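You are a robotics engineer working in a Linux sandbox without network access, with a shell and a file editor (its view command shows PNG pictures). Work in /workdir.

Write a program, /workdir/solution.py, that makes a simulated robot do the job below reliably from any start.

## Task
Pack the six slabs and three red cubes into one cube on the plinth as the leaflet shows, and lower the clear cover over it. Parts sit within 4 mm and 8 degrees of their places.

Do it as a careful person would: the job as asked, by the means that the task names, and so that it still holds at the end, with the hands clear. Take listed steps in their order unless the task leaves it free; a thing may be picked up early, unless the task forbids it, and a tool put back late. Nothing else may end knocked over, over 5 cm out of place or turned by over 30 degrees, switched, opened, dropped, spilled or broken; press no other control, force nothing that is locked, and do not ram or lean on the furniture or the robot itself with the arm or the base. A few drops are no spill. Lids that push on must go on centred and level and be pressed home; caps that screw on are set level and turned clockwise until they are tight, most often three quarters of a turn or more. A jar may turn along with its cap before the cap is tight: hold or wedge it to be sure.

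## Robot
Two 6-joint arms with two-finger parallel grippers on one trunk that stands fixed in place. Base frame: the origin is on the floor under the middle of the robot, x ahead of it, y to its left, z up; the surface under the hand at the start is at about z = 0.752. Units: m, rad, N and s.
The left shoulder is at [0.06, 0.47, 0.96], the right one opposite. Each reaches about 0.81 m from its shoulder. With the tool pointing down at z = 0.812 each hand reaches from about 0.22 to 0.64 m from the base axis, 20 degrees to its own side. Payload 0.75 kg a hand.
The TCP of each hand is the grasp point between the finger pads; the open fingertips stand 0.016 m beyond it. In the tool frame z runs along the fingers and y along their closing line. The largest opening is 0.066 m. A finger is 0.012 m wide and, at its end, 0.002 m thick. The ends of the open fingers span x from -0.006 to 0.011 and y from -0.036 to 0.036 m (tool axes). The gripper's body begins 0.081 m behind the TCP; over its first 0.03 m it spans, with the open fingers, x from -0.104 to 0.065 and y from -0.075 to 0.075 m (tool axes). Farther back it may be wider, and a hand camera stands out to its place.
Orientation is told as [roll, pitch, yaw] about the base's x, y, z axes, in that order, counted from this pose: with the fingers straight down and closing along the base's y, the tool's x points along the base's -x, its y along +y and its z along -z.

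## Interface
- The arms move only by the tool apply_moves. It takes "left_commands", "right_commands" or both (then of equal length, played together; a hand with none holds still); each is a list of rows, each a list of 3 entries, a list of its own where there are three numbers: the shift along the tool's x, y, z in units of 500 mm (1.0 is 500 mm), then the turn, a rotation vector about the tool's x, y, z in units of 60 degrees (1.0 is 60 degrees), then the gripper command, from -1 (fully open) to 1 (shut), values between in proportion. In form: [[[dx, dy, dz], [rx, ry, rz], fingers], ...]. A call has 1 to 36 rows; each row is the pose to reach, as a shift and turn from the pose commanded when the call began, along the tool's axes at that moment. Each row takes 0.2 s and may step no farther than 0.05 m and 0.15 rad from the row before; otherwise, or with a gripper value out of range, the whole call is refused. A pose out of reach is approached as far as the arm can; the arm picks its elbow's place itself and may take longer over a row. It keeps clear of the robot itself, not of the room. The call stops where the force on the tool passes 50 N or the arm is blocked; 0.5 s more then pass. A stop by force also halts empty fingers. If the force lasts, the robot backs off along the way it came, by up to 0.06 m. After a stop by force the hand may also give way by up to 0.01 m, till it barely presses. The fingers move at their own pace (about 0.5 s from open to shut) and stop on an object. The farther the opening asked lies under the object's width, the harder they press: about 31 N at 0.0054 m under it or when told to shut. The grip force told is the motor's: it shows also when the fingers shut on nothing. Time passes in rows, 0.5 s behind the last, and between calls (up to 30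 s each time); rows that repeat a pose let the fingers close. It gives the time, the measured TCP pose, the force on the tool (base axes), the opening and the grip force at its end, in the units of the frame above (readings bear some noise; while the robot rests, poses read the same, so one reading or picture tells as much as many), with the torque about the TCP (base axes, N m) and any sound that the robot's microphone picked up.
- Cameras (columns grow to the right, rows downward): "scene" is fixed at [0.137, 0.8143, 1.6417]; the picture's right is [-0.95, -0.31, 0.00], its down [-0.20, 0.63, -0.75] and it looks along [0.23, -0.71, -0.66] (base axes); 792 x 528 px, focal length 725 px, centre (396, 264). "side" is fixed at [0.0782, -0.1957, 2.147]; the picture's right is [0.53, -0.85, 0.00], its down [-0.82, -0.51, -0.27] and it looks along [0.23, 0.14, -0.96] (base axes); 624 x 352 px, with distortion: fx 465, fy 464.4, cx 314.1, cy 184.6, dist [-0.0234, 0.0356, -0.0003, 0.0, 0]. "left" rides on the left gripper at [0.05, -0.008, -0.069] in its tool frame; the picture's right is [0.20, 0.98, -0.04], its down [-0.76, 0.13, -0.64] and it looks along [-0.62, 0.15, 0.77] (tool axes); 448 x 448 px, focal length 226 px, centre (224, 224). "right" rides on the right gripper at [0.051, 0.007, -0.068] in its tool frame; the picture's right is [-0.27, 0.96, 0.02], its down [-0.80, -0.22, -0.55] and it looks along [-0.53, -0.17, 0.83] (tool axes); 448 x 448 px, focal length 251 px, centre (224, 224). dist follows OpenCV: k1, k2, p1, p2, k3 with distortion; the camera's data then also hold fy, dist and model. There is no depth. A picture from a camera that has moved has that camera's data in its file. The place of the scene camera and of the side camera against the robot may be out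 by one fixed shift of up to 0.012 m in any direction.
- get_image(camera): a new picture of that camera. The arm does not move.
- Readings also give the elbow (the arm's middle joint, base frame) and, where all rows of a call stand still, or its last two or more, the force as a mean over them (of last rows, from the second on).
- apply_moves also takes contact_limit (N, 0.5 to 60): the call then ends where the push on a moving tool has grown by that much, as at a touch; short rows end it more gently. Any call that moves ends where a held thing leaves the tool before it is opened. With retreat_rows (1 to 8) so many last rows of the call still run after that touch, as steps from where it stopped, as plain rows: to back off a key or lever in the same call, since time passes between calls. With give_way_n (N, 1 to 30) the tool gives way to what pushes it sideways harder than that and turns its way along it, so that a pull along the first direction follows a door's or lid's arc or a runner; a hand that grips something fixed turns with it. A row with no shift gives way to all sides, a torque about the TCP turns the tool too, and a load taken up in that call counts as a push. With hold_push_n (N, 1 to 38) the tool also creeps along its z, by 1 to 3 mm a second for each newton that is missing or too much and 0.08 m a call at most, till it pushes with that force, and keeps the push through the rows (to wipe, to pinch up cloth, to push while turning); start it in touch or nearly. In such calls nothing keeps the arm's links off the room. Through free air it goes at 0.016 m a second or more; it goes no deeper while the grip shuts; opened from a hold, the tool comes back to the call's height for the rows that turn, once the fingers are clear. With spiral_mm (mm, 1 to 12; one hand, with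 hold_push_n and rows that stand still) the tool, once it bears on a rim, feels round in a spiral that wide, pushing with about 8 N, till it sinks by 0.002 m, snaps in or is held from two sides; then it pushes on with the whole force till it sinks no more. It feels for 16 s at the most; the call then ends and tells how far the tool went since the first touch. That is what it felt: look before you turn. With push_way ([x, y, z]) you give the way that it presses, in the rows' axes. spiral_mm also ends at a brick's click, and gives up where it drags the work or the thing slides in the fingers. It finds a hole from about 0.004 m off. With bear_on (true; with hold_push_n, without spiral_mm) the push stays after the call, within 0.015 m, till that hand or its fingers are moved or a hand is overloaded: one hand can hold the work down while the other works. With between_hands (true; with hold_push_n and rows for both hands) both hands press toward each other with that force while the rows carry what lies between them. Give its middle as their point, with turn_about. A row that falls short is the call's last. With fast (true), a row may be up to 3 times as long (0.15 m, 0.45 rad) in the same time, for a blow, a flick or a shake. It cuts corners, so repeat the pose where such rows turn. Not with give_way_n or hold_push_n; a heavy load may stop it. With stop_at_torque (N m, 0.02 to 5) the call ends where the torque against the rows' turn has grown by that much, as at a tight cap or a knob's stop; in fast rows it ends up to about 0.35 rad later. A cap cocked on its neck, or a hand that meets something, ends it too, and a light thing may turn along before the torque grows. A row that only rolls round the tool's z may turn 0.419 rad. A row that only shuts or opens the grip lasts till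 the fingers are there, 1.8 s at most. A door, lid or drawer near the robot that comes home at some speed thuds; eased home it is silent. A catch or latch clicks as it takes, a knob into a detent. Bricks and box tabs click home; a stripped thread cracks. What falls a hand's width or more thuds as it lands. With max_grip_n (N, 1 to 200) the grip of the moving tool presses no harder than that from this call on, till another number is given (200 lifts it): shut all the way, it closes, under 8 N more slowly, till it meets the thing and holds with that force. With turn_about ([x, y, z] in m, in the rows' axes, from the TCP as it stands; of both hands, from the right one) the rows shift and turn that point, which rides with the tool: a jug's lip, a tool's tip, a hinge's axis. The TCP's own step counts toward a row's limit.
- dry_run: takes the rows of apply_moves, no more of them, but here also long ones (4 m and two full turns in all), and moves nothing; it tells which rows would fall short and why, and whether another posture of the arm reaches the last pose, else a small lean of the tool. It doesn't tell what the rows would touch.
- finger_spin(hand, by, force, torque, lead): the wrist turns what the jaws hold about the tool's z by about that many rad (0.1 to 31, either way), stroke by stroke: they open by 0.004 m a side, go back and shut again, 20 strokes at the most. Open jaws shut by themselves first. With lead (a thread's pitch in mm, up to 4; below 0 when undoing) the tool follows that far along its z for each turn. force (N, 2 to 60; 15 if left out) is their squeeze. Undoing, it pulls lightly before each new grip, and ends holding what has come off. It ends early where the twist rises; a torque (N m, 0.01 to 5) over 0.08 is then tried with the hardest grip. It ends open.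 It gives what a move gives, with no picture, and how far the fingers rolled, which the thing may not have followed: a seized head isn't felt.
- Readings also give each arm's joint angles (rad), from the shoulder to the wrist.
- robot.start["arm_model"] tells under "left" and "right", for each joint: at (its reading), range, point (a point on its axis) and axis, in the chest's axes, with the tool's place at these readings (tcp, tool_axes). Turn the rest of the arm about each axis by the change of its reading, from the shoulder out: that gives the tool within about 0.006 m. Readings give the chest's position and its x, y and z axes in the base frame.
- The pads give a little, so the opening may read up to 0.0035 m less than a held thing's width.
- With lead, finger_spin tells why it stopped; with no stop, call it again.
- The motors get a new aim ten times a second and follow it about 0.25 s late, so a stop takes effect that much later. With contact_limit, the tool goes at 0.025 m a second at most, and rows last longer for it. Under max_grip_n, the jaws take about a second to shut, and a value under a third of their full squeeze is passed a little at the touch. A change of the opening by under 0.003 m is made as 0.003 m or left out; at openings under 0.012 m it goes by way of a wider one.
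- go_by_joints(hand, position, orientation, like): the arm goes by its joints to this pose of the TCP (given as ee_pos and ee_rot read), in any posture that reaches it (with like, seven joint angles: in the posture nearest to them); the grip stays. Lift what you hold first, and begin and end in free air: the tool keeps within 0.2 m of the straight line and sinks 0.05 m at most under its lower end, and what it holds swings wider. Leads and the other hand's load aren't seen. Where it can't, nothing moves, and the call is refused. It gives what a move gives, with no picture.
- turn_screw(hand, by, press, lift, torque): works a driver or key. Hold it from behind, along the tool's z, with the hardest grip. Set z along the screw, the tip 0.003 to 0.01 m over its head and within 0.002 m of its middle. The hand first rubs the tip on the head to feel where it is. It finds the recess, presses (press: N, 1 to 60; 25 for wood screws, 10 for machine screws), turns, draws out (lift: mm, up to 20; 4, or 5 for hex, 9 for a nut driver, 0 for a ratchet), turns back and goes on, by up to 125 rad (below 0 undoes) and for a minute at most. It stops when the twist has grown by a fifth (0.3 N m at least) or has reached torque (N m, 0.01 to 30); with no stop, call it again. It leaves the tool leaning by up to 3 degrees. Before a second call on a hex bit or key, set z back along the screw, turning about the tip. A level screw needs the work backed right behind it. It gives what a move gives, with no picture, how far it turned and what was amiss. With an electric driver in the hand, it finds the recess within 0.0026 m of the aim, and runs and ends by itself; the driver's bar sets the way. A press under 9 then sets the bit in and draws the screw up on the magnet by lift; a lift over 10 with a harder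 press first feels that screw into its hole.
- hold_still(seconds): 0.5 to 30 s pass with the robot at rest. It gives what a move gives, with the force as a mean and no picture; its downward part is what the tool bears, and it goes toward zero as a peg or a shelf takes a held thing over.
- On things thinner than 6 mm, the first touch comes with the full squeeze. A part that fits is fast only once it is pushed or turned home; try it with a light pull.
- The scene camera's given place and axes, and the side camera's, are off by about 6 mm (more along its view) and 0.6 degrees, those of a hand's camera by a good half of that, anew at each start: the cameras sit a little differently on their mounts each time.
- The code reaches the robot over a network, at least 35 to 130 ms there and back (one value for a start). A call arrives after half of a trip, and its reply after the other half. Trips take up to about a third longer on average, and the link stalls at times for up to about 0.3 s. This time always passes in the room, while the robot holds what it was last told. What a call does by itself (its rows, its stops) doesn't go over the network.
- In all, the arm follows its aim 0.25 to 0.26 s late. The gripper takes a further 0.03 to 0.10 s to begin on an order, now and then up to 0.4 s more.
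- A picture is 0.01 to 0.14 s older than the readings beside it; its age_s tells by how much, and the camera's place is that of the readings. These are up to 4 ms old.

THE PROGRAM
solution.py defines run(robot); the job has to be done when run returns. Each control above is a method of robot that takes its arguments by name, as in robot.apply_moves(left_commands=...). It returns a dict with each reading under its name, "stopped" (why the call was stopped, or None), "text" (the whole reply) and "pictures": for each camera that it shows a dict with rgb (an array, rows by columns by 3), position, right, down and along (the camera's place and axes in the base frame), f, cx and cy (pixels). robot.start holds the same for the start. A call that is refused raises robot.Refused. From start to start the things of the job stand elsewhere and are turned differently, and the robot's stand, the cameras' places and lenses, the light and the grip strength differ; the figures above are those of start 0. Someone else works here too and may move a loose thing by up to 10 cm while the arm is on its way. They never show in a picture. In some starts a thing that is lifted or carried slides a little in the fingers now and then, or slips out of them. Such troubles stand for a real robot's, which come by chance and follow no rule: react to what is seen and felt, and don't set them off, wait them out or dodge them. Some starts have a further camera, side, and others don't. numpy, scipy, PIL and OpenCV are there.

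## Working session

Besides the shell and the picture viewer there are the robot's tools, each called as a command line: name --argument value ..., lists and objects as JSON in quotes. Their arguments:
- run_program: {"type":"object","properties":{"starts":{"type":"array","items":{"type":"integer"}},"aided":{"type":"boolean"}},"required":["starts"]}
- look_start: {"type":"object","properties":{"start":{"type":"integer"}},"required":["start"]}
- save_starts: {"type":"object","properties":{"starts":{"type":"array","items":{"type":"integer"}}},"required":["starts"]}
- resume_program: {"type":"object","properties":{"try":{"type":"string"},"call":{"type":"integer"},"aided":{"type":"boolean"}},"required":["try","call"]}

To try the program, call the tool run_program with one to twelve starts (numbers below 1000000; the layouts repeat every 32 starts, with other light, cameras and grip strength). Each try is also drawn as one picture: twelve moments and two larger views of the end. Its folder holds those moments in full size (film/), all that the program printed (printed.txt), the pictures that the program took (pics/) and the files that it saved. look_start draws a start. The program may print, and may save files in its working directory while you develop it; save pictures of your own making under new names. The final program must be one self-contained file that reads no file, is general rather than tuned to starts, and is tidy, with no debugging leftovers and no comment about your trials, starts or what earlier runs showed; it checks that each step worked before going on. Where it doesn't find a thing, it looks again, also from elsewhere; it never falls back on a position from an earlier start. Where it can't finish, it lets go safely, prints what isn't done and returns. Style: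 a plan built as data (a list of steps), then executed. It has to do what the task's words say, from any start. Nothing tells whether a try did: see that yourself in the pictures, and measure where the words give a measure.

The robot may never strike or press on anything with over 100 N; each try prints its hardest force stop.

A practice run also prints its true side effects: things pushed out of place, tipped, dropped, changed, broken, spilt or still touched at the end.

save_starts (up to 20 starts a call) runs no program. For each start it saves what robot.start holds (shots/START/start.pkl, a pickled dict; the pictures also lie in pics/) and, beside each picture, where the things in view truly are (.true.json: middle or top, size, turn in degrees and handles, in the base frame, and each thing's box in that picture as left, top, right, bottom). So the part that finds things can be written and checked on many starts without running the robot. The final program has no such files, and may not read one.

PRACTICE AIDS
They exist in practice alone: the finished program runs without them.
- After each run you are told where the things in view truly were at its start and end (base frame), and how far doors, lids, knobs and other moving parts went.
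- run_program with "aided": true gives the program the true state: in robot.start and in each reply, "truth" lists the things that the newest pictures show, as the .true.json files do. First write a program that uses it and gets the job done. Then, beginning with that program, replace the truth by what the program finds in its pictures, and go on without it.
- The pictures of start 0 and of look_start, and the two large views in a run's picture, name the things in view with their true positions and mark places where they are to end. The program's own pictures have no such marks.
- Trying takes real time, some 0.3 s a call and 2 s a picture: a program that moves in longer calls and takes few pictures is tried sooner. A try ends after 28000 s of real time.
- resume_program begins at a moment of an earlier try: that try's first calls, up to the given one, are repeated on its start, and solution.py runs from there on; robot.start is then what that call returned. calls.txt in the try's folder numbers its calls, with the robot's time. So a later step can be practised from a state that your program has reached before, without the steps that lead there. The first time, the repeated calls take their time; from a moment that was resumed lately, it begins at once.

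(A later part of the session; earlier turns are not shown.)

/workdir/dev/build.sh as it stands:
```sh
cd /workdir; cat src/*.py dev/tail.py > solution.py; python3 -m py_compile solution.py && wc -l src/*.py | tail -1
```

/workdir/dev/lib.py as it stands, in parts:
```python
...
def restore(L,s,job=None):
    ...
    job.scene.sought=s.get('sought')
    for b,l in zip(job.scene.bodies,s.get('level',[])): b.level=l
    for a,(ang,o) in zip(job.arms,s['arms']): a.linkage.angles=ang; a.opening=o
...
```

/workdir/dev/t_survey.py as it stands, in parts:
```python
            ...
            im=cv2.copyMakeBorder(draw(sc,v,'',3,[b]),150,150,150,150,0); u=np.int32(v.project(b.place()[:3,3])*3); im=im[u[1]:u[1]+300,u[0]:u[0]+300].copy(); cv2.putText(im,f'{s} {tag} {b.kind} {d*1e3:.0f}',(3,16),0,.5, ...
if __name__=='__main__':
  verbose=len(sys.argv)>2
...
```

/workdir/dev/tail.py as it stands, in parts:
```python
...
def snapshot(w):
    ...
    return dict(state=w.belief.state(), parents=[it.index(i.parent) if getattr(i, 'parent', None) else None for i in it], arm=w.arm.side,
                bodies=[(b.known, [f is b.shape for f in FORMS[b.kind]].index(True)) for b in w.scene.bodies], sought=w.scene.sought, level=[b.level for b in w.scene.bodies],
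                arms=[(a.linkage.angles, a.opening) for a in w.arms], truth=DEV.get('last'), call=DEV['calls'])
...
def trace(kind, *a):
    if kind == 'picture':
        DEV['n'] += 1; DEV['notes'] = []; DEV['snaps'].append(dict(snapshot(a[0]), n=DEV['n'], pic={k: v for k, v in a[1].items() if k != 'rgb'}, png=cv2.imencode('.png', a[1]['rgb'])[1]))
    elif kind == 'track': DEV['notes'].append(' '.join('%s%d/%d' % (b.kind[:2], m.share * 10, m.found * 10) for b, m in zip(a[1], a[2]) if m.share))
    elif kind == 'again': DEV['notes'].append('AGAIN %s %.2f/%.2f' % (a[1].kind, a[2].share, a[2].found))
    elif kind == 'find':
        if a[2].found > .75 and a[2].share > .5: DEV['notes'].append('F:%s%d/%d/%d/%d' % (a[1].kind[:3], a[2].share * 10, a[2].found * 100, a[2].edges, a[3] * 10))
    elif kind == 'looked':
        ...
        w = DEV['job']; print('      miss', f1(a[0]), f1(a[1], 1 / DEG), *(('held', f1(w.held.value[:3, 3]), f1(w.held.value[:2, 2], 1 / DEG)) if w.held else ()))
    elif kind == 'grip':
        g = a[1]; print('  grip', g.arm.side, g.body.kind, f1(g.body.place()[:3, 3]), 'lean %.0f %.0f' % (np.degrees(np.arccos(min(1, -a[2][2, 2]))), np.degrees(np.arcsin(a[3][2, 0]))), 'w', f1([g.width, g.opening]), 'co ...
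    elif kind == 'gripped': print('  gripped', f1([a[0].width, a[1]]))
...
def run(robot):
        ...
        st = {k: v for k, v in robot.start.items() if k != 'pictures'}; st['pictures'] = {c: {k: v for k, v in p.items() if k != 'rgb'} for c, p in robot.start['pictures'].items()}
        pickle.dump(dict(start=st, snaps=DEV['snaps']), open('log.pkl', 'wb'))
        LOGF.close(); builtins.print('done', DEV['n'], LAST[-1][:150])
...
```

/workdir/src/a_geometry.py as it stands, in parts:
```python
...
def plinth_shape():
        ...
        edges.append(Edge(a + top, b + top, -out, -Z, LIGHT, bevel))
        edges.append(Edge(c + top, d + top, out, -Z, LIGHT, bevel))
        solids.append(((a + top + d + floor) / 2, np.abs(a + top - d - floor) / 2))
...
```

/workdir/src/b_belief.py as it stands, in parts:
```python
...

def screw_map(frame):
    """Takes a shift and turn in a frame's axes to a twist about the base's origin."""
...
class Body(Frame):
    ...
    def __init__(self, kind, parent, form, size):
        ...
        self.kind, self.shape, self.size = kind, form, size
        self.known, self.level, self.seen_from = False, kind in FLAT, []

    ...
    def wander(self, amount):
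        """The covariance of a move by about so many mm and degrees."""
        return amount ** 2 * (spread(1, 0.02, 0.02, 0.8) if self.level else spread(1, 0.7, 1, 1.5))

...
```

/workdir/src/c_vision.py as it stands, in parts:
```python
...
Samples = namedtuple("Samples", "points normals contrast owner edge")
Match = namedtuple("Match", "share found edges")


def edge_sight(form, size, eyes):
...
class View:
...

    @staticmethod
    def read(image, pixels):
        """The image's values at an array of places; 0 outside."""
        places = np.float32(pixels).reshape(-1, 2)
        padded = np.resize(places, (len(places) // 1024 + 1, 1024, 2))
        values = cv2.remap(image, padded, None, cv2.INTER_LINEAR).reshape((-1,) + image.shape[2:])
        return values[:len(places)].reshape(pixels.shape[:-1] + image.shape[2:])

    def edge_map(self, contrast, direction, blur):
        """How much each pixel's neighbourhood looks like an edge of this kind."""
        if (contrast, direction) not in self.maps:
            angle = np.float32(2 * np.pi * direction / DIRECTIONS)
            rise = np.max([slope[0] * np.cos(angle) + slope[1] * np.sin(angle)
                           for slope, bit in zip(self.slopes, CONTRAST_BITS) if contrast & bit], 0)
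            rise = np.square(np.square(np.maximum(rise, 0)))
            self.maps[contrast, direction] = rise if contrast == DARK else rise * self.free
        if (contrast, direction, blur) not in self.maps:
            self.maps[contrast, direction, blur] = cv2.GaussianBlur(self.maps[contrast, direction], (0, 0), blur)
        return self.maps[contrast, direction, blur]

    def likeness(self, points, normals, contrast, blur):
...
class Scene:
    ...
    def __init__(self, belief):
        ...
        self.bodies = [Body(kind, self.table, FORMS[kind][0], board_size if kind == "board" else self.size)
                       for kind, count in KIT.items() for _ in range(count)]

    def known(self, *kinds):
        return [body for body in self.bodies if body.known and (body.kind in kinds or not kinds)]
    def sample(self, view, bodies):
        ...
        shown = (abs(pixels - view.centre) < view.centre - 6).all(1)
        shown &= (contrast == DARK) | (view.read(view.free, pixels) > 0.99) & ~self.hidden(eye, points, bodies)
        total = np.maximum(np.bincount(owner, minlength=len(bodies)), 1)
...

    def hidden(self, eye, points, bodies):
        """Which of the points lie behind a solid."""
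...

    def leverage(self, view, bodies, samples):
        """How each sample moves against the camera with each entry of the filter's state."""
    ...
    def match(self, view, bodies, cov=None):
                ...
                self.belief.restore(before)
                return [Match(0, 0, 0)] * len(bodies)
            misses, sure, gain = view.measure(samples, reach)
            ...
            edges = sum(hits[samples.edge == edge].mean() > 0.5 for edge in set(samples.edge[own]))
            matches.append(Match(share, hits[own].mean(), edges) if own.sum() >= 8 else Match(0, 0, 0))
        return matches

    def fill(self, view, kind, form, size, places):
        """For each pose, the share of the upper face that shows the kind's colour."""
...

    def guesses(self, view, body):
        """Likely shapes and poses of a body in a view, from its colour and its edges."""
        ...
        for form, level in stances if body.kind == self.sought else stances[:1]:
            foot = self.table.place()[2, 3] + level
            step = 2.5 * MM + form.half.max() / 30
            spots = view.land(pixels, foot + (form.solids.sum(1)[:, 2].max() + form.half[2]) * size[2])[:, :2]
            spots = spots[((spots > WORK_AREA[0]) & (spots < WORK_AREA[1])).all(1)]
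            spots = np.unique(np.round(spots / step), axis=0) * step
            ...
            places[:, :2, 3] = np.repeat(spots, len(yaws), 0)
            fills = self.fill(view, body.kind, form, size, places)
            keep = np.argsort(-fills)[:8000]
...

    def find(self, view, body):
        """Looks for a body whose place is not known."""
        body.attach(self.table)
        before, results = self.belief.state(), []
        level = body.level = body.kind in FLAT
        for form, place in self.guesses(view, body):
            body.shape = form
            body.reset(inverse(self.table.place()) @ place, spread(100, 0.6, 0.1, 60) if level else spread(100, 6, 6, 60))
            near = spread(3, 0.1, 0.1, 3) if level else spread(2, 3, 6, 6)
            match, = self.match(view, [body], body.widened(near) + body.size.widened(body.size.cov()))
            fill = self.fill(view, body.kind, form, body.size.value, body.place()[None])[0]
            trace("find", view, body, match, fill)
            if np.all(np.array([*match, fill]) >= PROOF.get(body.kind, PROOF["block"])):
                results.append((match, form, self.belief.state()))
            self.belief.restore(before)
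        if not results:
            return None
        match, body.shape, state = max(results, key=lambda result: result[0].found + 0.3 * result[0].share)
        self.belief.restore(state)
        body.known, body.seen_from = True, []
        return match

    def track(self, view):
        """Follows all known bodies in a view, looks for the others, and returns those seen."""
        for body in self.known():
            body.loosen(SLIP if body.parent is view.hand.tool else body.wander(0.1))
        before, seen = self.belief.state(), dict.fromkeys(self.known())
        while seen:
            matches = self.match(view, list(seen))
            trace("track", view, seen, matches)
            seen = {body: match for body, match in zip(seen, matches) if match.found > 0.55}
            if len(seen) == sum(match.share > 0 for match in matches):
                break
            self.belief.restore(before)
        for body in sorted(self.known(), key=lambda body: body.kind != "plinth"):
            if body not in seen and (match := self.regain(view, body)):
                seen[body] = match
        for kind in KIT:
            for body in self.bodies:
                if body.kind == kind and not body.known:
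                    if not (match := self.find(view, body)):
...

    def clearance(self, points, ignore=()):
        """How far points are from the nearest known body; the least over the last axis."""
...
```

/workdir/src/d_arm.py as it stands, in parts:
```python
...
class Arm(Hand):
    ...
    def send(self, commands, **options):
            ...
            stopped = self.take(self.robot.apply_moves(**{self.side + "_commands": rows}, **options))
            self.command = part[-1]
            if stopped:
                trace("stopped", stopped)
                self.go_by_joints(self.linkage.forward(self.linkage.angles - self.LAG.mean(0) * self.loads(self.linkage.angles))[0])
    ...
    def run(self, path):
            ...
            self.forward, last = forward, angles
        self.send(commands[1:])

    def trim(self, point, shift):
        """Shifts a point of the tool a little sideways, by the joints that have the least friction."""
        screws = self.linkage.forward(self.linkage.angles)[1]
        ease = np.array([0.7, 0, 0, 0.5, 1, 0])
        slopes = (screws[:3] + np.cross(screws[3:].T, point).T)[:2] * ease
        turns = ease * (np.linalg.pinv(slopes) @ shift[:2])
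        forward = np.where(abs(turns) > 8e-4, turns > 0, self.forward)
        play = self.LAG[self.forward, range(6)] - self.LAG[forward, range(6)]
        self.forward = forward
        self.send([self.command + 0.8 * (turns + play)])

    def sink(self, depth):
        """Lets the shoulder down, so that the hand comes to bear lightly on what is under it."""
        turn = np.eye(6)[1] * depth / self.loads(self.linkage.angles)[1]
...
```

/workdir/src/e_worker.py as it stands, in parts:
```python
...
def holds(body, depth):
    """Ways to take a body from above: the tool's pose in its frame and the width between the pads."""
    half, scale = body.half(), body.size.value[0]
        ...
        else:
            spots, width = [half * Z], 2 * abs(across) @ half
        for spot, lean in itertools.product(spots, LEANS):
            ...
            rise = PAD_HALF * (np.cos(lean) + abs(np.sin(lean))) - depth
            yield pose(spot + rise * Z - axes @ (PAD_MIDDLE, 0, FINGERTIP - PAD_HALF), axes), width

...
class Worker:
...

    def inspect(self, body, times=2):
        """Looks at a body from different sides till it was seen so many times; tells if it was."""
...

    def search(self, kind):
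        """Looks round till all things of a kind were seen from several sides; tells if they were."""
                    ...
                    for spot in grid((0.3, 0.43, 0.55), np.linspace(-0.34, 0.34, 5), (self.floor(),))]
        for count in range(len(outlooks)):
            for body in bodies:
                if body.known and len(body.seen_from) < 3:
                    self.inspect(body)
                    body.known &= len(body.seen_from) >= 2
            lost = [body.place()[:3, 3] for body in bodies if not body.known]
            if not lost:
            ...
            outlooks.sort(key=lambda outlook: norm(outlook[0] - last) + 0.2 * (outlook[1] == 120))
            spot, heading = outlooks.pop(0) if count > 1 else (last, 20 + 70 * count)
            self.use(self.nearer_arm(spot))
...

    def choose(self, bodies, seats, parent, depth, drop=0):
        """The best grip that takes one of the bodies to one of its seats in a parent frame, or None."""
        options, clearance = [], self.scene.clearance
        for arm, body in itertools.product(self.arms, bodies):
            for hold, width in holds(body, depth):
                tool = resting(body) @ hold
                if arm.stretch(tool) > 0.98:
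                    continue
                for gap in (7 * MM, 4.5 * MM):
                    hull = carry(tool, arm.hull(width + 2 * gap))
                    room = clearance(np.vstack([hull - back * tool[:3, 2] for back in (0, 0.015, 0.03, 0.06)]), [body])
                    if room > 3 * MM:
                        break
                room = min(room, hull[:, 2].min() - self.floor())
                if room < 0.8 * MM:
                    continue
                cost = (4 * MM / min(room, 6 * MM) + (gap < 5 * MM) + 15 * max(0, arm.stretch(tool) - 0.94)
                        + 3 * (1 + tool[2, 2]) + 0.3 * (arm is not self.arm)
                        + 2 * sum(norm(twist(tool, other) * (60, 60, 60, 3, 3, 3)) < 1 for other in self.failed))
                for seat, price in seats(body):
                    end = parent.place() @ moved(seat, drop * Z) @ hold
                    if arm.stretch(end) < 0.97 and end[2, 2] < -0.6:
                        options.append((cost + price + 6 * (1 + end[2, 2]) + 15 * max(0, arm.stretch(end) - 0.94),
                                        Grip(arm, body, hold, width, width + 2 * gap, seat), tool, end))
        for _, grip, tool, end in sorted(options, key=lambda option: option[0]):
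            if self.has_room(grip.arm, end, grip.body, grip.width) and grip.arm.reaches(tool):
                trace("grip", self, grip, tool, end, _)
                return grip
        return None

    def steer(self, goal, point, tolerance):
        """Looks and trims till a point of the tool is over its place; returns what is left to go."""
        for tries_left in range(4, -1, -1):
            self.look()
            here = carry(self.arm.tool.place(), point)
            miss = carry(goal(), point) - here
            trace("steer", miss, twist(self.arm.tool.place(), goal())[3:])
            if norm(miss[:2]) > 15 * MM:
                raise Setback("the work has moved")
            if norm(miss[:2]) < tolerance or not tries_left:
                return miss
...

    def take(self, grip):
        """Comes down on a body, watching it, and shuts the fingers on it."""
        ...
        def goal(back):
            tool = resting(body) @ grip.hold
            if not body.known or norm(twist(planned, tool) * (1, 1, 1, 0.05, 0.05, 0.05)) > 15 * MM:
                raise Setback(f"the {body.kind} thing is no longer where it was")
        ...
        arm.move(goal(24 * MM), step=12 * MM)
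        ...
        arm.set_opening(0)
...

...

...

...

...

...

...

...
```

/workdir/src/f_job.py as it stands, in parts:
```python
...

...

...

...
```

View /workdir/tmp/a.png

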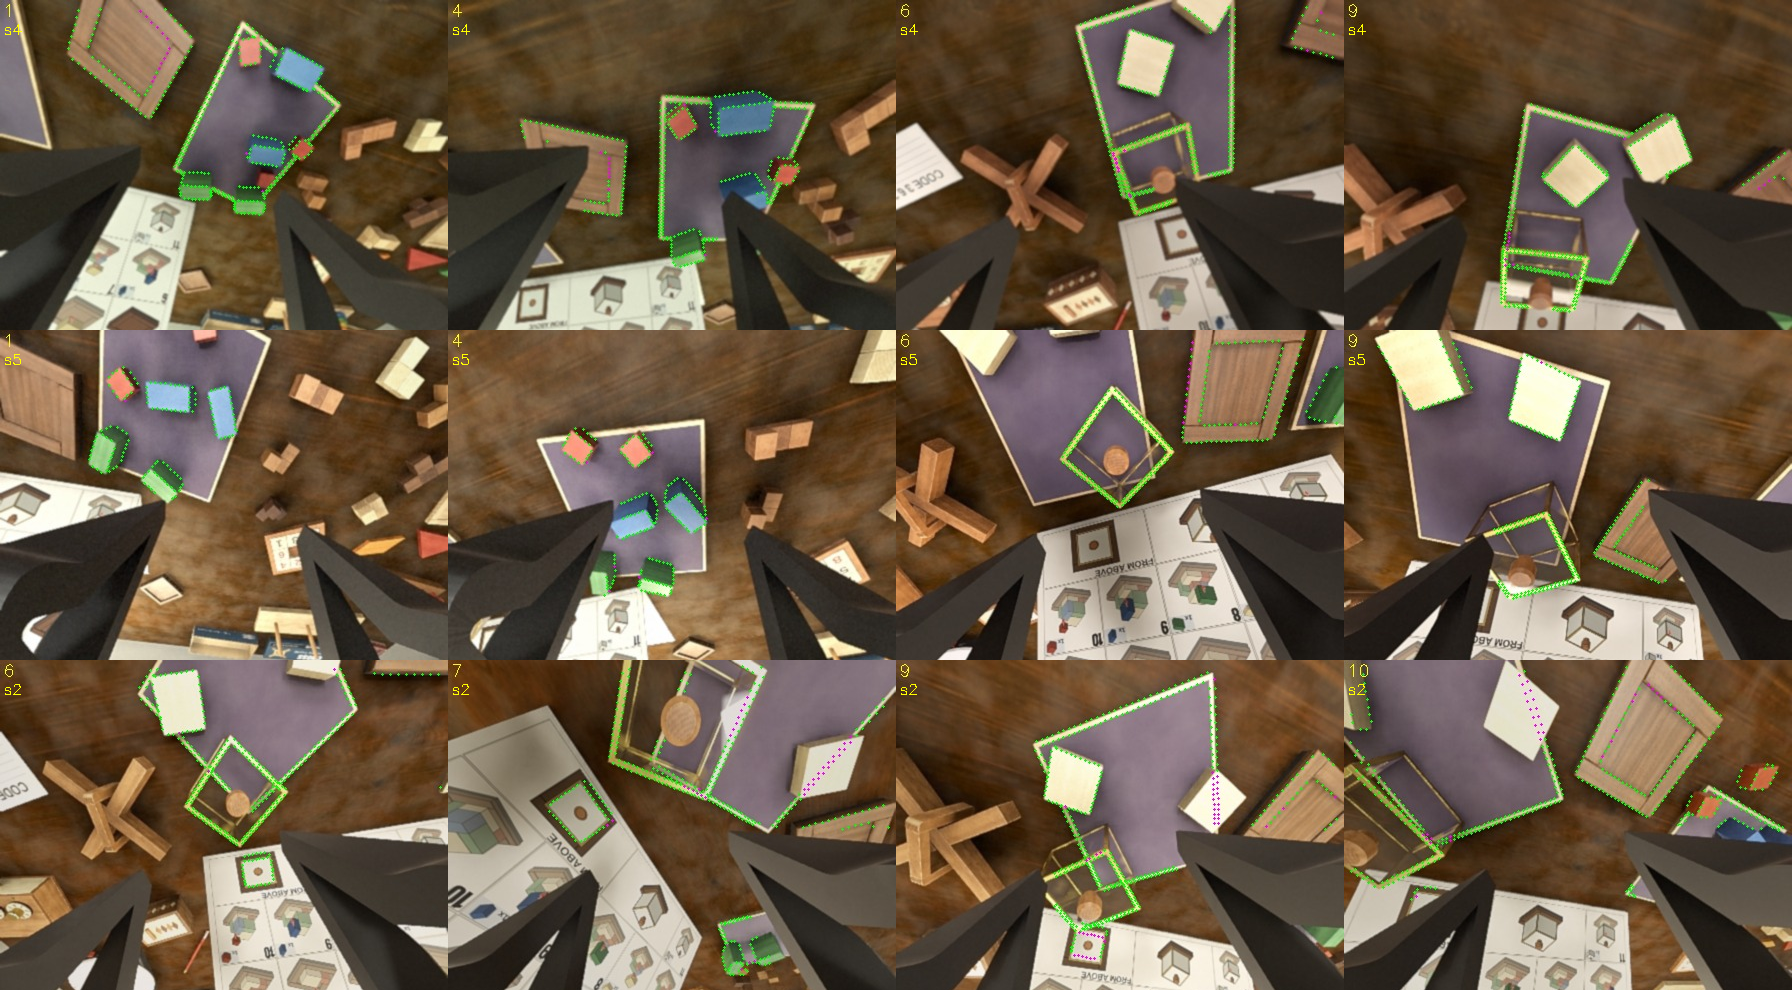

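```bash
cd /workdir && python3 - <<'EOF'
import sys; sys.path.insert(0,'dev')
from ed import sub
def cut(path,a,b,new):
    s=open(path).read(); i=s.index(a); j=s.index(b,i); open(path,'w').write(s[:i]+new+s[j:])
open('dev/ed.py','a').write('''def cut(path,a,b,new):
    path='/workdir/'+path; s=open(path).read(); i=s.index(a); j=s.index(b,i); open(path,'w').write(s[:i]+new+s[j:])
G,B,V,A,W,J=['src/'+n+'.py' for n in 'a_geometry b_belief c_vision d_arm e_worker f_job'.split()]
''')
G,B,V,A,W,J=['src/'+n+'.py' for n in 'a_geometry b_belief c_vision d_arm e_worker f_job'.split()]
sub(G,"edges.append(Edge(c + top, d + top, out, -Z, LIGHT, bevel))","edges.append(Edge(c + top, d + top, out, -Z, LIGHT | DARK | RED | GREEN, bevel))")
sub(B,'''def screw_map(''','''# How a thing may move: in any way, flat on what bears it, or hardly at all.
LOOSE, LEVEL, WEDGED = spread(1, 0.7, 1, 1.5), spread(1, 0.02, 0.02, 0.8), spread(0.1, 0.02, 0.02, 0.1)


def screw_map(''')
sub(B,"self.known, self.level, self.seen_from = False, kind in FLAT, []","self.known, self.seen_from, self.missed = False, [], 0\n        self.freedom = self.full_freedom = LEVEL if kind in FLAT else LOOSE")
sub(B,"return amount ** 2 * (spread(1, 0.02, 0.02, 0.8) if self.level else spread(1, 0.7, 1, 1.5))","return amount ** 2 * self.freedom")
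sub(V,"~self.hidden(eye, points, bodies)","~self.hidden(eye, points, bodies, owner)")
cut(V,"    def hidden(","    def leverage(",'''    def hidden(self, eye, points, bodies, owner):
        """Which of the points lie behind a solid, or show only just past another body."""
        hidden, lengths = np.zeros(len(points), bool), norm(points - eye, axis=1)
        for index, body in enumerate(bodies + [other for other in self.known() if other not in bodies]):
            inward = inverse(body.place())
            origin, rays = carry(inward, eye), (points - eye) @ inward[:3, :3].T + 1e-12
            for (middle, half), (growth, ahead) in itertools.product(body.shape.solids * body.size.value, ((-0.8, 1.5), (1, 7))):
                near, far = ((middle - origin + sign * np.sign(rays) * (half + growth * MM)) / rays for sign in (-1, 1))
                behind = (near.max(1) < np.minimum(far.min(1), 1 - ahead * MM / lengths)) & (far.min(1) > 0)
                hidden |= behind & ((owner != index) | (growth < 0))
        return hidden

''')
cut(V,"    def fill(","    def guesses(",'''    @staticmethod
    def top_pixels(view, body, places, count):
        """For each pose of a body, a grid of pixels on its upper face; for the cover, on its knob."""
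        middle, half = body.shape.solids[0] * (0.7, 0.7, 1) if body.kind == "cover" else (0, body.shape.half)
        probes = (grid(*[np.linspace(-0.65, 0.65, count)] * 2, (1,)) * half + middle) * body.size.value
        return view.project(probes @ places[:, :3, :3].transpose(0, 2, 1) + places[:, None, :3, 3])

    def plausible(self, view, body):
        """Whether a body's upper face has its colour, and a block's is plain and borne by something."""
        pixels, = self.top_pixels(view, body, body.place()[None], 9)
        lowest = carry(body.place(), body.corners())[:, 2].min() - self.table.place()[2, 3]
        trace("plausible", body, view.read(view.coloured(body.kind), pixels).mean(), np.ptp(view.read(view.logs, pixels), axis=0).max(), lowest)
        return (view.read(view.coloured(body.kind), pixels).mean() >= PROOF.get(body.kind, PROOF["block"])[3]
                and (body.kind not in HUES or np.ptp(view.read(view.logs, pixels), axis=0).max() < 0.42)
                and (-8 * MM < lowest < 24 * MM or self.over_plinth(body.place()[:2, 3])))

    def over_plinth(self, spots):
        return self.plinth.known & (norm(spots - self.plinth.place()[:2, 3], axis=-1) < 0.08)

''')
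sub(V,'''                       for kind, count in KIT.items() for _ in range(count)]
''','''                       for kind, count in KIT.items() for _ in range(count)]
        self.plinth, self.cover = (body for body in self.bodies if body.kind in ("plinth", "cover"))
''')
sub(V,"            foot = self.table.place()[2, 3] + level\n","            body.shape, foot = form, self.table.place()[2, 3] + level\n")
sub(V,"(spots < WORK_AREA[1])).all(1)]","(spots < WORK_AREA[1])).all(1) & (self.over_plinth(spots) | (level == levels[0]))]")
sub(V,"fills = self.fill(view, body.kind, form, size, places)","fills = view.read(view.coloured(body.kind), self.top_pixels(view, body, places, 4)).mean(1)")
cut(V,"    def find(","    def clearance(",'''    def find(self, view, body):
        """Looks for a body whose place is not known. Of a mere glimpse, the place is kept as a hint."""
        body.attach(self.table)
        body.freedom, flat = body.full_freedom, body.kind in FLAT
        before, hint, results = self.belief.state(), body.value, []
        for body.shape, place in self.guesses(view, body):
            body.reset(inverse(self.table.place()) @ place, spread(100, 0.6, 0.1, 60) if flat else spread(100, 6, 6, 60))
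            near = spread(5, 0.1, 0.1, 3) if flat else spread(2, 3, 6, 6)
            match, = self.match(view, [body], body.widened(near) + body.size.widened(body.size.cov()))
            trace("find", view, body, match)
            if np.all(np.array(match) >= PROOF.get(body.kind, PROOF["block"])[:3]):
                if self.plausible(view, body):
                    results.append((match, body.shape, self.belief.state()))
            elif match.found > 0.95 and match.share > 0.4:
                hint = pose(body.value[:3, 3], hint[:3, :3])
            self.belief.restore(before)
        if not results:
            body.value = hint
            return None
        match, body.shape, state = max(results, key=lambda result: result[0].found + 0.3 * result[0].share)
        self.belief.restore(state)
        body.known, body.seen_from, body.missed = True, [], 0
        return match

    def track(self, view):
        """Follows all known bodies in a view, looks for the others, and returns those seen."""
        for body in self.known():
            body.loosen(SLIP if body.parent is view.hand.tool else body.wander(0.1))
        before, seen = self.belief.state(), dict.fromkeys(self.known())
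        while seen:
            matches = self.match(view, list(seen))
            trace("track", view, seen, matches)
            seen = {body: match for body, match in zip(seen, matches) if match.found > 0.55}
            if len(seen) == sum(match.share > 0 for match in matches):
                break
            self.belief.restore(before)
        for body in sorted(self.known(), key=lambda body: (body.parent is not view.hand.tool, -body.half()[0])):
            if match := self.regain(view, body, seen.get(body, UNSEEN).found):
                seen[body] = match
        for kind in KIT:
            for body in self.bodies:
                if body.kind == kind and not body.known:
                    if not (match := self.find(view, body)):
                        break
                    seen[body] = match
        for body, match in seen.items():
            if match.share > 0.4 and match.found > 0.72:
                body.missed = 0
                if all(norm(eye - view.eye()) > 0.025 for eye in body.seen_from):
                    body.seen_from.append(view.eye())
        return seen

    def regain(self, view, body, found):
        """Looks round about for a body in plain sight of whose edges too small a share was found."""
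        tool, sight = view.hand.tool, view.eye() - body.place()[:3, 3]
        held, busy = body.parent is tool, any(other.parent is tool for other in self.bodies)
        if found > (0.9 if held else 0.75) or body.parent is self.plinth and (busy or not self.plinth.known or self.plinth.missed):
            return None
        share = self.sample(view, [body])[1][0]
        if not held and (share < 0.3 or norm(sight) > SIGHT or unit(sight)[2] < 0.55):
            return None
        before, results = self.belief.state(), []
        for amount in (3, 7):
            body.loosen(4 * amount ** 2 * SLIP if held else body.wander(amount))
            results.append((*self.match(view, [body]), self.belief.state()))
            self.belief.restore(before)
        match, state = results[int(results[1][0].found > results[0][0].found + 0.05)]
        trace("again", view, body, match, found)
        if match.found > max(0.72, found + 0.08) and match.edges >= 3:
            self.belief.restore(state)
            return match
        body.missed += not found and share > 0.6
        return None

''')
sub(V,"return [Match(0, 0, 0)] * len(bodies)","return [UNSEEN] * len(bodies)")
sub(V,"else Match(0, 0, 0))","else UNSEEN)")
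sub(V,'''Match = namedtuple("Match", "share found edges")
''','''Match = namedtuple("Match", "share found edges")
UNSEEN = Match(0, 0, 0)
''')
cut(A,"    def trim(","    def sink(",'''    def trim(self, point, shift):
        """Shifts a point of the tool a little sideways or down, by the joints that slip most evenly."""
        screws = self.linkage.forward(self.linkage.angles)[1]
        slopes, ease = screws[:3] + np.cross(screws[3:].T, point).T, np.array([0.7, 0, 0, 0.5, 1, 0])
        turns = np.eye(6)[1] * shift[2] / slopes[2, 1] * (shift[2] < -0.8 * MM)
        turns += ease * (np.linalg.pinv(slopes[:2] * ease) @ (shift - slopes @ turns)[:2])
        forward = np.where(abs(turns) > 8e-4, turns > 0, self.forward)
        play = (self.LAG[self.forward, range(6)] - self.LAG[forward, range(6)]) * self.loads(self.linkage.angles)
        self.forward = forward
        trace("aim", self, "trim", self.linkage.angles + turns)
        self.send([self.command + 0.8 * (turns + play)])

''')
sub(A,"        self.send(commands[1:])\n","        trace(\"aim\", self, \"run\", last)\n        self.send(commands[1:])\n")
sub(A,"            self.command = part[-1]\n","            self.command = part[-1]\n            trace(\"sent\", self)\n")
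sub(W,"spots, width = [half * Z], 2 * abs(across) @ half","spots, width = [half * Z + np.cross(across, Z) * off * MM for off in (0, -4, 4)], 2 * abs(across) @ half")
sub(W,"yield pose(spot + rise * Z - axes @ (PAD_MIDDLE, 0, FINGERTIP - PAD_HALF), axes), width","yield pose(spot + rise * Z - axes @ (PAD_MIDDLE, 0, FINGERTIP - PAD_HALF), axes), width, 0.15 * any(spot[:2])")
sub(W,"the tool's pose in its frame and the width between the pads.","the tool's pose in its frame, the width taken, a price.")
cut(W,"    def inspect(","    def search(",'''    def inspect(self, body, times=2, middle=None):
        """Looks at a body, or at a point near it, from several sides; tells if it was seen so often."""
        distance = 0.145 + norm(body.half()) if middle is None else 0.19
        middle = body.place()[:3, 3] if middle is None else middle
        self.use(self.nearer_arm(middle))
        turned = heading_of(-self.arm.tool.place()[:3, 0]) - heading_of(middle - self.arm.shoulder)
        heading = np.clip((turned * self.arm.sign + np.pi) % (2 * np.pi) - np.pi, -2.4, 2.4)
        for turn in np.array([0, 70, 140, 210]) * DEG:
            times -= body in self.look_at(middle, distance, heading - np.copysign(turn, heading))
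            if not times or body.missed > 2:
                break
        return not times

''')
sub(W,'''                if body.known and len(body.seen_from) < 3:
                    self.inspect(body)
                    body.known &= len(body.seen_from) >= 2
''','''                if body.known and (body.missed or len(body.seen_from) < 3):
                    self.inspect(body)
                    body.known, body.missed = body.missed < 2 and len(body.seen_from) >= 2, 0
''')
sub(W,"outlooks.pop(0) if count > 1 else (last, 20 + 70 * count)","outlooks.pop(0) if count % 4 > 1 else (last, (20 + 70 * count + 130) % 260 - 130)")
sub(W,"for count in range(len(outlooks)):","for count in range(60):")
cut(W,"    def choose(","    def take(",'''    def choose(self, bodies, seats, parent, depth, drop=0):
        """The best grip that takes one of the bodies to one of its seats in a parent frame, or None."""
        options, floor = [], self.floor()
        for arm, body in itertools.product(self.arms, bodies):
            start, ends = resting(body), [(seat, price, parent.place() @ moved(seat, drop * Z)) for seat, price in seats(body)]
            for hold, width, cost in holds(body, depth):
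                tool = start @ hold
                if arm.stretch(tool) < 0.98:
                    cost += (15 * max(0, arm.stretch(tool) - 0.94) + 3 * (1 + tool[2, 2]) + 0.3 * (arm is not self.arm)
                             + 2 * sum(norm(twist(tool, other) * (60, 60, 60, 3, 3, 3)) < 1 for other in self.failed))
                    for seat, price, place in ends:
                        end = place @ hold
                        if end[2, 2] < -0.6 and arm.stretch(end) < 0.96:
                            price += cost + 6 * (1 + end[2, 2]) + 25 * max(0, arm.stretch(end) - 0.92)
                            options.append((price, Grip(arm, body, hold, width, None, seat), tool, end))
        least, best = np.inf, None
        for cost, grip, tool, end in sorted(options, key=lambda option: option[0]):
            if cost > least:
                break
            last_room = self.room(grip.arm, end, grip.width + 6 * MM, [grip.body])
            for gap, price in ((7 * MM, 0), (4.5 * MM, 1)) if last_room > 0.5 * MM else ():
                room = self.room(grip.arm, tool, grip.width + 2 * gap, [grip.body], (0, 0.015, 0.03, 0.06))
                price += cost + 4 * MM / np.clip(room, 1e-6, 6 * MM) - 4 / 6 + 3 * MM / min(last_room, 4 * MM) - 3 / 4
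                if room > 0.8 * MM and price < least and grip.arm.reaches(tool) and grip.arm.reaches(end):
                    least, best = price, grip._replace(opening=grip.width + 2 * gap)
                    trace("best", self, best, tool, end, price)
        trace("grip", best)
        return best

    def room(self, arm, tool, opening, ignored, backs=(0,)):
        """How far a hand at a pose, or drawn back from it, stays from the table and from other bodies."""
        hull = np.vstack([carry(tool, arm.hull(opening)) - back * tool[:3, 2] for back in backs])
        return min(self.scene.clearance(hull, ignored), hull[:, 2].min() - self.floor() - 2 * MM)

    def steer(self, goal, point, tolerance, *groups):
        """Looks and trims till a point of the tool is at its place; returns what is left to go.

        Of each group of bodies, one at least has to be seen meanwhile.
        """
        for tries_left in range(5, -1, -1):
            if not any(all(seen.keys() & group for group in groups) for seen in (self.look() for _ in range(3))):
                raise Setback("the work is not where it was")
            here = carry(self.arm.tool.place(), point)
            miss = carry(goal(), point) - here
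            trace("steer", miss, twist(self.arm.tool.place(), goal())[3:])
            if norm(miss[:2]) > 15 * MM:
                raise Setback("the work has moved")
            if norm(np.r_[miss[:2], 0.6 * min(miss[2], 0)]) < tolerance or miss[2] < -5 * MM or not tries_left:
                return miss
            if norm(miss[:2]) > 8.5 * MM:
                self.arm.move(goal(), step=6 * MM)
            else:
                self.arm.trim(here, miss)

''')
sub(W,"if not body.known or norm(twist(planned","if body.missed or norm(twist(planned")
sub(W,"self.steer(lambda: goal(24 * MM), tip, 2 * MM)","self.steer(lambda: goal(24 * MM), tip, 2 * MM, [body])")
sub(W,'''        body.level = body.kind in FLAT
        if miss[2] < -1 * MM or body.level:
            arm.sink(-miss[2] + 3 * MM * body.level)''','''        body.freedom = body.full_freedom
        if miss[2] < -1 * MM or body.kind in FLAT:
            arm.sink(-miss[2] + 3 * MM * (body.kind in FLAT))''')
sub(W,"        self.held, self.width = body, arm.opening\n","        self.held, self.width, self.failed = body, arm.opening, []\n")
cut(W,"    def place(","    def free_seats(",'''    def place(self, seat, parent, way):
        """Leads the held body to a seat by offsets from it, each with a tolerance (mm).

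        Tells if it got there without catching on something.
        """
        arm, body = self.arm, self.held
        riders = [other for other in self.scene.known() if parent in (other, other.parent)]
        groups = () if parent is self.table else ([body], riders)

        def goal(offset):
            return parent.place() @ moved(seat, np.array(offset) * MM) @ inverse(body.value)

        self.travel(goal(way[0][0] + 12 * Z))
        self.look()
        for offset, tolerance in way:
            foot = carry(body.value, -(abs(seat[2, :3]) @ body.half()) * seat[2, :3])
            if tolerance >= 1:
                arm.move(goal(offset), step=7 * MM)
            for other in riders if groups else ():
                other.loosen(other.wander(1 if other is parent else 0.3))
            if self.steer(lambda: goal(offset), foot, tolerance * MM, *groups)[2] < -3.5 * MM:
                return False
        return True

''')
cut(W,"    def has_room(","    def shove(","")
sub(W,"100 * (not self.has_room(arm, end[2], body, self.width))","100 * (not arm.reaches(end[2]) or self.room(arm, end[2], self.width, [body]) < 0)")
sub(W,'''room = min(self.scene.clearance(carry(tool, arm.hull(opening)), ignored)
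                           for tool''','''room = min(self.room(arm, tool, opening, ignored) for tool''')
sub(W,"self.steer(lambda: ready, FINGERTIP * Z, 3 * MM)","self.steer(lambda: ready, FINGERTIP * Z, 2 * MM)")
cut(J,"# A part's place is given","class Job",'''# A part's place is given by its lowest cell and its cells along x, y and z. It goes there by a
# "way" of offsets from that place, each with a tolerance (mm): down beside its neighbours, then
# over to them. The fingers reach "depth" down its sides.
Part = namedtuple("Part", "colour corner cells depth way")

LEAFLET = [
    Part("cream", (1, 0, 0), (2, 2, 1), 14, ((-3, 3, 8, 1.5), (-3, 3, 0, 3), (1, -1, 0, 3))),
    Part("red", (0, 0, 0), (1, 1, 1), 13, ((-4, 3, 9, 2), (1.5, 3, 7, 1.2), (1.5, 3, 0, 3), (0.5, -1, 0, 3))),
    Part("red", (1, 1, 1), (1, 1, 1), 14, ((-0.7, 0.7, 3, 3), (-0.7, 0.7, 1, 0.9))),
    Part("green", (1, 2, 0), (2, 1, 2), 16, ((-3, 5, 9, 2), (-3, -1.5, 7, 1.2), (-3, -1.5, 0, 3), (1, -0.5, 0, 3))),
    Part("blue", (0, 1, 0), (1, 2, 2), 16, ((-5, 4, 9, 2), (1.5, -1.5, 7, 1.4), (1.5, -1.5, 0, 3))),
    Part("cream", (0, 1, 2), (2, 2, 1), 14, ((0.5, -0.5, 3, 3), (0.5, -0.5, 1, 0.9))),
    Part("green", (0, 0, 1), (2, 1, 2), 16, ((0.5, -5, 18, 2), (0.5, -4, 3, 3), (0.5, -0.3, 1, 0.9))),
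    Part("blue", (2, 0, 1), (1, 2, 2), 16, ((5, -4, 18, 2), (4, -3, 3, 3), (0.4, -0.4, 1, 0.9))),
    Part("red", (2, 2, 2), (1, 1, 1), 7, ((4.5, 4.5, 11, 3), (0.5, 0.5, 8.5, 0.9))),
]


''')
sub(J,'''(next(body for body in self.scene.bodies if body.kind == kind) for kind in ("plinth", "cover"))''',"self.scene.plinth, self.scene.cover")
sub(J,"        self.origin = None\n","        self.origin, self.nudged = None, []\n")
sub(J,"""((0.5, 0.2, 0.33, 30), (0.55, 0.14, 0.27, -40), (0.53, 0.27, 0.27, 80),
                                                (0.41, 0.18, 0.26, 10), (0.45, 0.02, 0.27, 20))""","""((0.46, 0.2, 0.34, 30), (0.54, 0.14, 0.27, -40), (0.53, 0.27, 0.27, 100),
                                                (0.38, 0.27, 0.28, 20), (0.39, 0.12, 0.28, 10), (0.42, 0.01, 0.28, 40))""")
sub(J,"""            reach = np.max([norm((spots - arm.shoulder)[:, :2], axis=1) for arm in self.arms], 0)
            return (np.maximum(reach - 0.545, 0) / 0.015) ** 2 + (np.maximum(0.335 - spots[:, 0], 0) / 0.02) ** 2
""","""            reach = np.max([norm((spots - arm.shoulder)[:, :2], axis=1) + 0.015 * arm.sign for arm in self.arms], 0)
            return (np.maximum(reach - 0.535, 0) / 0.015) ** 2 + (np.maximum(0.325 - spots[:, 0], 0) / 0.015) ** 2
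""")
sub(J,"""        self.let_go(self.table)
        self.drawn""","""        self.let_go(self.table)
        self.plinth.pin([2, 3, 4], twist(self.plinth.value, seat)[2:5], [0.3 * MM, 0.1 * DEG, 0.1 * DEG])
        self.drawn""")
sub(J,"if not body.level and body not in bodies","if body.kind not in FLAT and body not in bodies")
sub(J,"shift=3 * MM, turn=6 * DEG","shift=3.5 * MM, turn=6.5 * DEG")
cut(J,"    def audit(","    def pack(",'''    def audit(self, body):
        """Looks anew at all that is on the plinth, and notes which parts lie flat or are wedged."""
        for other in self.on_plinth():
            other.attach(self.plinth)
            other.loosen(other.wander(0.7))
        self.plinth.loosen(self.plinth.wander(1))
        self.inspect(body, 3, carry(self.plinth.place(), (0.02 + 0.004 * len(self.on_plinth())) * Z))
        occupants = {part: self.occupant(part, 8 * MM, 15 * DEG) for part in LEAFLET}
        for part, other in occupants.items():
            if other and other.freedom is LOOSE:
                miss = self.misfit(other, self.seat(part))
                if abs(miss[2]) < 1.8 * MM and norm(miss[3:5]) * other.half()[0] < 1.2 * MM:
                    other.pin([2, 3, 4], -miss[2:5], [0.4 * MM, 0.3 * DEG, 0.3 * DEG])
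                    other.freedom = LEVEL
        lowest = {part: other for part, other in occupants.items() if other and other.freedom is not LOOSE and part.corner[2] == 0}
        full = sum(part.cells[0] * part.cells[1] for part in lowest if self.packed(part)) == 9
        for part, other in lowest.items():
            if full and other.freedom is LEVEL:
                other.loosen(other.wander(0.5))
                other.pin([0, 1, 5], -self.misfit(other, self.seat(part))[[0, 1, 5]], [0.5 * MM, 0.5 * MM, 0.5 * DEG])
            other.freedom = WEDGED if full else LEVEL
        trace("audit", self)

    def nudge(self, part, axis):
        """Pushes a part along one of the plinth's axes into its place; tells if there was a way to."""
        body = self.occupant(part, 8 * MM, 15 * DEG)
        miss = self.misfit(body, self.seat(part))
        self.nudged.append((part, axis))
        shift = np.eye(3)[axis] * (np.copysign(0.2 * MM, miss[axis]) - miss[axis])
        if not self.shove(body, self.plinth.place() @ moved(body.value, shift, -miss[3:])):
            return False
        self.audit(body)
        return True

''')
sub(J,'''        if not all(earlier) or self.packed(part) or self.nudge(part):
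            return
''','''        if not all(earlier) or self.packed(part):
            return
        near = self.occupant(part, 8 * MM, 15 * DEG)
        if near and near.freedom is LEVEL and self.nudge(part, abs(self.misfit(near, self.seat(part))[:2]).argmax()):
            return
''')
sub(J,"part.depth * MM, (part.drop + 1) * MM)","part.depth * MM, (part.way[-1][2] + 2) * MM)")
cut(J,"        clear = max(max(tops","    def return_plinth",'''        clear = max(max(tops + [0]) - foot, 8 * MM) / MM + 7
        if not self.place(grip.seat, self.plinth, [(*part.way[0][:2], clear, 1.5), *part.way]):
            raise Setback("the part caught on something")
        if part.corner[2] == 0:
            self.arm.sink(2.5 * MM)
        self.let_go(self.plinth)
        grip.body.correct(np.r_[-part.way[-1][2] * MM * Z, 0, 0, 0])
        self.audit(grip.body)

    def bulges(self):
        """The upper parts that stand out of the cube and were not yet pushed in twice, with the axis."""
        found = []
        for part, axis in itertools.product(LEAFLET, (0, 1)):
            body, seat = self.occupant(part), self.seat(part)
            if body and part.corner[2] + part.cells[2] == 3 and self.nudged.count((part, axis)) < 2:
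                corners = carry(inverse(self.plinth.place()) @ body.place(), body.corners())
                if abs(corners[:, axis]).max() > 1.5 * CELL * self.scene.size.value[0] + 1.7 * MM:
                    found.append((part, axis))
        return found

    def square_up(self):
        self.nudge(*self.bulges()[0])

    def squared(self):
        return self.closed or not self.bulges()

''')
sub(J,"body, seat = self.occupant(part), self.seat(part)","body = self.occupant(part)")
sub(J,'''        self.place(grip.seat, self.plinth, [(height * Z, tolerance) for height, tolerance in (
            (top + 16, 1.5), (top + 6, 0.8), (top - 8, 1.2), (top - 18, 1.2), (top - 32, 1.2), (18, 1.2), (6, 1.2), (0, 3))])
''','''        stages = ((top + 18, 1.5), (top + 5, 3), (top + 2, 0.7), (top - 2, 0.9), (top - 14, 1.3), (top - 34, 1.3), (12, 1.3), (0, 2))
        if not self.place(grip.seat, self.plinth, [(*middle[:2] / MM, *stage) for stage in stages]):
            raise Setback("the cover caught on something")
''')
sub(J,'''        seats = [(self.cover_seat() @''','''        corners = np.vstack([carry(body.value, body.corners()) for body in map(self.occupant, LEAFLET)])
        middle = (corners.min(0) + corners.max(0)) / 2
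        seats = [(self.cover_seat() @''')
sub(J,'''    Step("push the plinth back''','''    Step("square up the cube", Job.square_up, Job.squared),
    Step("push the plinth back''')
sub(J,"            if body.kind == part.colour:\n","            if body.kind == part.colour and body.missed < 2:\n")
sub(W,"[(14 * Z, 5), (0 * Z, 5)]","[(0, 0, 14, 5), (0, 0, 0, 5)]")
sub(W,"goal(way[0][0] + 12 * Z)","goal(way[0][:3] + 12 * Z)")
sub(W,"for offset, tolerance in way:","for *offset, tolerance in way:")
sub(W,"Tells if it got there without catching on something.","Fine stretches are made by trimming alone. Tells if it got there without catching on anything.")
sub(W,"or miss[2] < -5 * MM or not tries_left","or miss[2] < -6 * MM or not tries_left")
T='dev/tail.py'
sub(T,"level=[b.level for b in w.scene.bodies]","free=[[b.freedom is f for f in (LOOSE, LEVEL, WEDGED)].index(True) for b in w.scene.bodies]")
sub('dev/lib.py',"for b,l in zip(job.scene.bodies,s.get('level',[])): b.level=l","for b,l in zip(job.scene.bodies,s.get('free',s.get('level',[]))): b.freedom=(LOOSE,LEVEL,WEDGED)[int(l)]")
sub(T,"'F:%s%d/%d/%d/%d' % (a[1].kind[:3], a[2].share * 10, a[2].found * 100, a[2].edges, a[3] * 10))","'F:%s%d/%d/%d' % (a[1].kind[:3], a[2].share * 10, a[2].found * 100, a[2].edges))\n    elif kind == 'plausible': DEV['notes'].append('P%.1f,%.2f,%.0f' % (a[1], a[2], a[3] * 1e3))\n    elif kind == 'best': DEV['best'] = a\n    elif kind == 'aim': DEV['moves'].append(dict(side=a[0].side, kind=a[1], aim=a[2], q0=a[0].linkage.angles, c0=a[0].command, fw=a[0].forward, n=DEV['n'], held=bool(DEV['job'].held)))\n    elif kind == 'sent':\n        if DEV['moves'] and DEV['moves'][-1]['n'] == DEV['n']: DEV['moves'][-1].update(q1=a[0].linkage.angles, c1=a[0].command, load=a[0].loads(a[0].command)[1])")
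sub(T,"ims=[]","moves=[]")
sub(T,"snaps=DEV['snaps'])","snaps=DEV['snaps'], moves=DEV['moves'])")
sub(T,"""    elif kind == 'grip':
        g = a[1];""","""    elif kind == 'grip' and not a[0]: print('  no grip')
    elif kind == 'grip':
        a = DEV['best']; g = a[1];""")
sub(T,"    elif kind == 'again': DEV['notes'].append('AGAIN %s %.2f/%.2f' % (a[1].kind, a[2].share, a[2].found))","    elif kind == 'again':\n        if not a[3] or a[2].found > a[3] + .08: DEV['notes'].append('AGAIN %s %.2f/%.2f>%.2f/%d' % (a[1].kind, a[2].share, a[3], a[2].found, a[2].edges))")
sub(T,"        DEV['n'] += 1;","        if DEV['n'] > 290: raise RuntimeError('dev cut')\n        DEV['n'] += 1;")
EOF
bash dev/build.sh; cat > dev/t_rep.py <<'EOF'
# replay: t_rep.py RUN a-b [chain] : re-track logged pictures with the present code
from lib import *
def notes():
    o=[]
    for k,*a in TR:
        if k=='track': o.append(' '.join('%s%d/%d'%(b.kind[:2],m.share*10,m.found*10) for b,m in zip(a[1],a[2]) if m.share))
        elif k=='again' and (not a[3] or a[2].found>a[3]+.05): o.append('AGAIN %s %.2f/%.2f>%.2f/%d'%(a[1].kind,a[2].share,a[3],a[2].found,a[2].edges))
        elif k=='find' and a[2].found>.85 and a[2].share>.5: o.append('F:%s%d/%d/%d'%(a[1].kind[:3],a[2].share*10,a[2].found*100,a[2].edges))
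        elif k=='plausible': o.append('P%.1f,%.2f,%.0f'%(a[1],a[2],a[3]*1e3))
    return ' | '.join(dict.fromkeys(o))
def replay(L,s,j=None):
    if j is None: j=restore(L,s)
    else:
        j.arm=[a for a in j.arms if a.side==s['arm']][0]; ang,j.arm.opening=s['arms'][j.arms.index(j.arm)]; j.arm.follow(camera_pose(s['pic'])@inverse(j.arm.bracket),ang)
    TR.clear(); j.view=View(picture(s),j.arm); j.seen=j.scene.track(j.view); return j
if __name__=='__main__':
    ims=[]; chain='chain' in sys.argv
    for a in sys.argv[1:]:
        if a=='chain': continue
        if '_' in a: L,S=load_run(a); j=None; continue
        a=a.split('-')
        for n in range(int(a[0]),int(a[-1])+1):
            t=time.time(); j=replay(L,S[n],j if chain else None); ims.append(draw(j.scene,j.view,str(n),1)[:330])
            print(n,'%.1fs k%d'%(time.time()-t,len(j.scene.known())),notes()[:260],*((j.held.value[:3,3]*1e3,j.held.value[:2,2]/DEG) if j.held else ()))
    mont(ims,min(4,len(ims)),'/workdir/tmp/a.png')
EOF
cd dev; export OPENBLAS_NUM_THREADS=1; python3 t_rep.py 008_start4 187 189 197 008_start1 8 16 23 008_start2 6 008_start5 1 2 4 6 9 11 14 008_start3 118 008_start0 333-335
```

```text
 1586 total
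187 0.5s k13 bl7/6 gr4/9 gr3/9 pl2/9 cr1/9 cr2/1 bo3/9 | bl7/6 gr4/9 gr3/9 pl2/9 cr1/9 bo3/9 [ 1.807  0.29  23.959] [11.953  1.597]
189 0.4s k13 bl7/6 gr3/6 gr4/9 pl2/9 cr2/9 bo2/9 [ 1.927  0.301 24.099] [11.446  1.965]
197 0.4s k13 bl7/5 bl4/9 gr2/7 gr2/9 pl4/9 cr7/9 bo2/9 bo4/0 | bl7/5 bl4/9 gr2/7 gr2/9 pl4/9 cr7/9 bo2/9 | AGAIN blue 0.75/0.59>0.99/5 [-0.744 -0.605 31.755] [8.541 1.143]
8 0.8s k10 co3/9 | F:cre10/93/6 | P0.9,1.18,9 | F:cre9/90/5 | P0.9,1.18,10 | F:cre6/96/6
16 0.8s k12 co6/9 bo4/9 | F:cre10/86/5 | F:cre10/88/6 | P0.9,1.18,2
23 0.7s k12 bo2/9
6 1.2s k11 pl1/9 | F:cov10/99/8 | P1.0,0.16,9 | F:cre10/99/4 | P1.0,0.09,11 | F:cre10/96/7 | P1.0,1.12,12 | P1.0,1.05,12
1 2.2s k5 F:blu10/89/5 | P1.0,0.14,6 | F:blu10/95/5 | P1.0,0.12,7 | F:blu10/98/7 | P1.0,0.14,7 | F:blu10/99/5 | P1.0,0.12,9 | F:blu10/96/6 | F:gre10/99/8 | P1.0,0.16,8 | F:gre8/99/7 | P0.9,0.21,7 | F:red10/94/6 | P1.0,0.17,8 | P1.0,0.17,7 | F:boa5/87/6
2 1.9s k5 bl6/9 bl10/9 gr5/9 gr10/9 re9/9 | F:red6/99/6 | F:red6/99/5
4 1.7s k8 bl10/9 bl7/9 gr4/8 gr10/9 | F:red10/95/6 | P1.0,0.16,9 | P1.0,0.09,10 | P1.0,0.09,9 | F:boa6/99/8 | P0.6,1.91,0 | P0.6,1.91,-0
6 1.3s k9 gr4/9 pl8/8 | F:cov10/99/8 | P1.0,0.20,10 | P1.0,0.21,10 | P1.0,0.21,11 | F:cre5/95/4 | F:boa6/92/6
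9 0.9s k12 pl5/9 co7/9 cr7/9 | F:cre10/97/4 | P1.0,0.20,11 | F:cre10/95/4 | F:boa6/92/8 | P0.7,1.83,0 | F:boa6/86/6
11 0.7s k11 co5/9 cr10/9 cr7/9
14 0.7s k11 pl3/9 co7/9 cr8/9 cr10/9
118 0.3s k13 gr2/9 gr3/9 pl1/9 co7/7 cr2/9 cr6/4 bo0/6 bo6/8 | gr2/9 gr3/9 pl1/9 co7/7 bo0/6 bo6/8 [ 3.054 -0.411 24.092] [0.363 0.271]
333 0.2s k13 bl1/9 bl7/9 gr3/9 gr5/9 pl3/9 co3/8 cr9/9 re10/9 bo1/7 bo5/9
334 0.2s k13 bl6/9 gr5/9 pl1/8 cr6/9 re8/9 bo3/9 bo4/9
335 0.2s k13 bl7/9 gr1/9 pl1/9 cr7/9 re7/9 bo8/9
```

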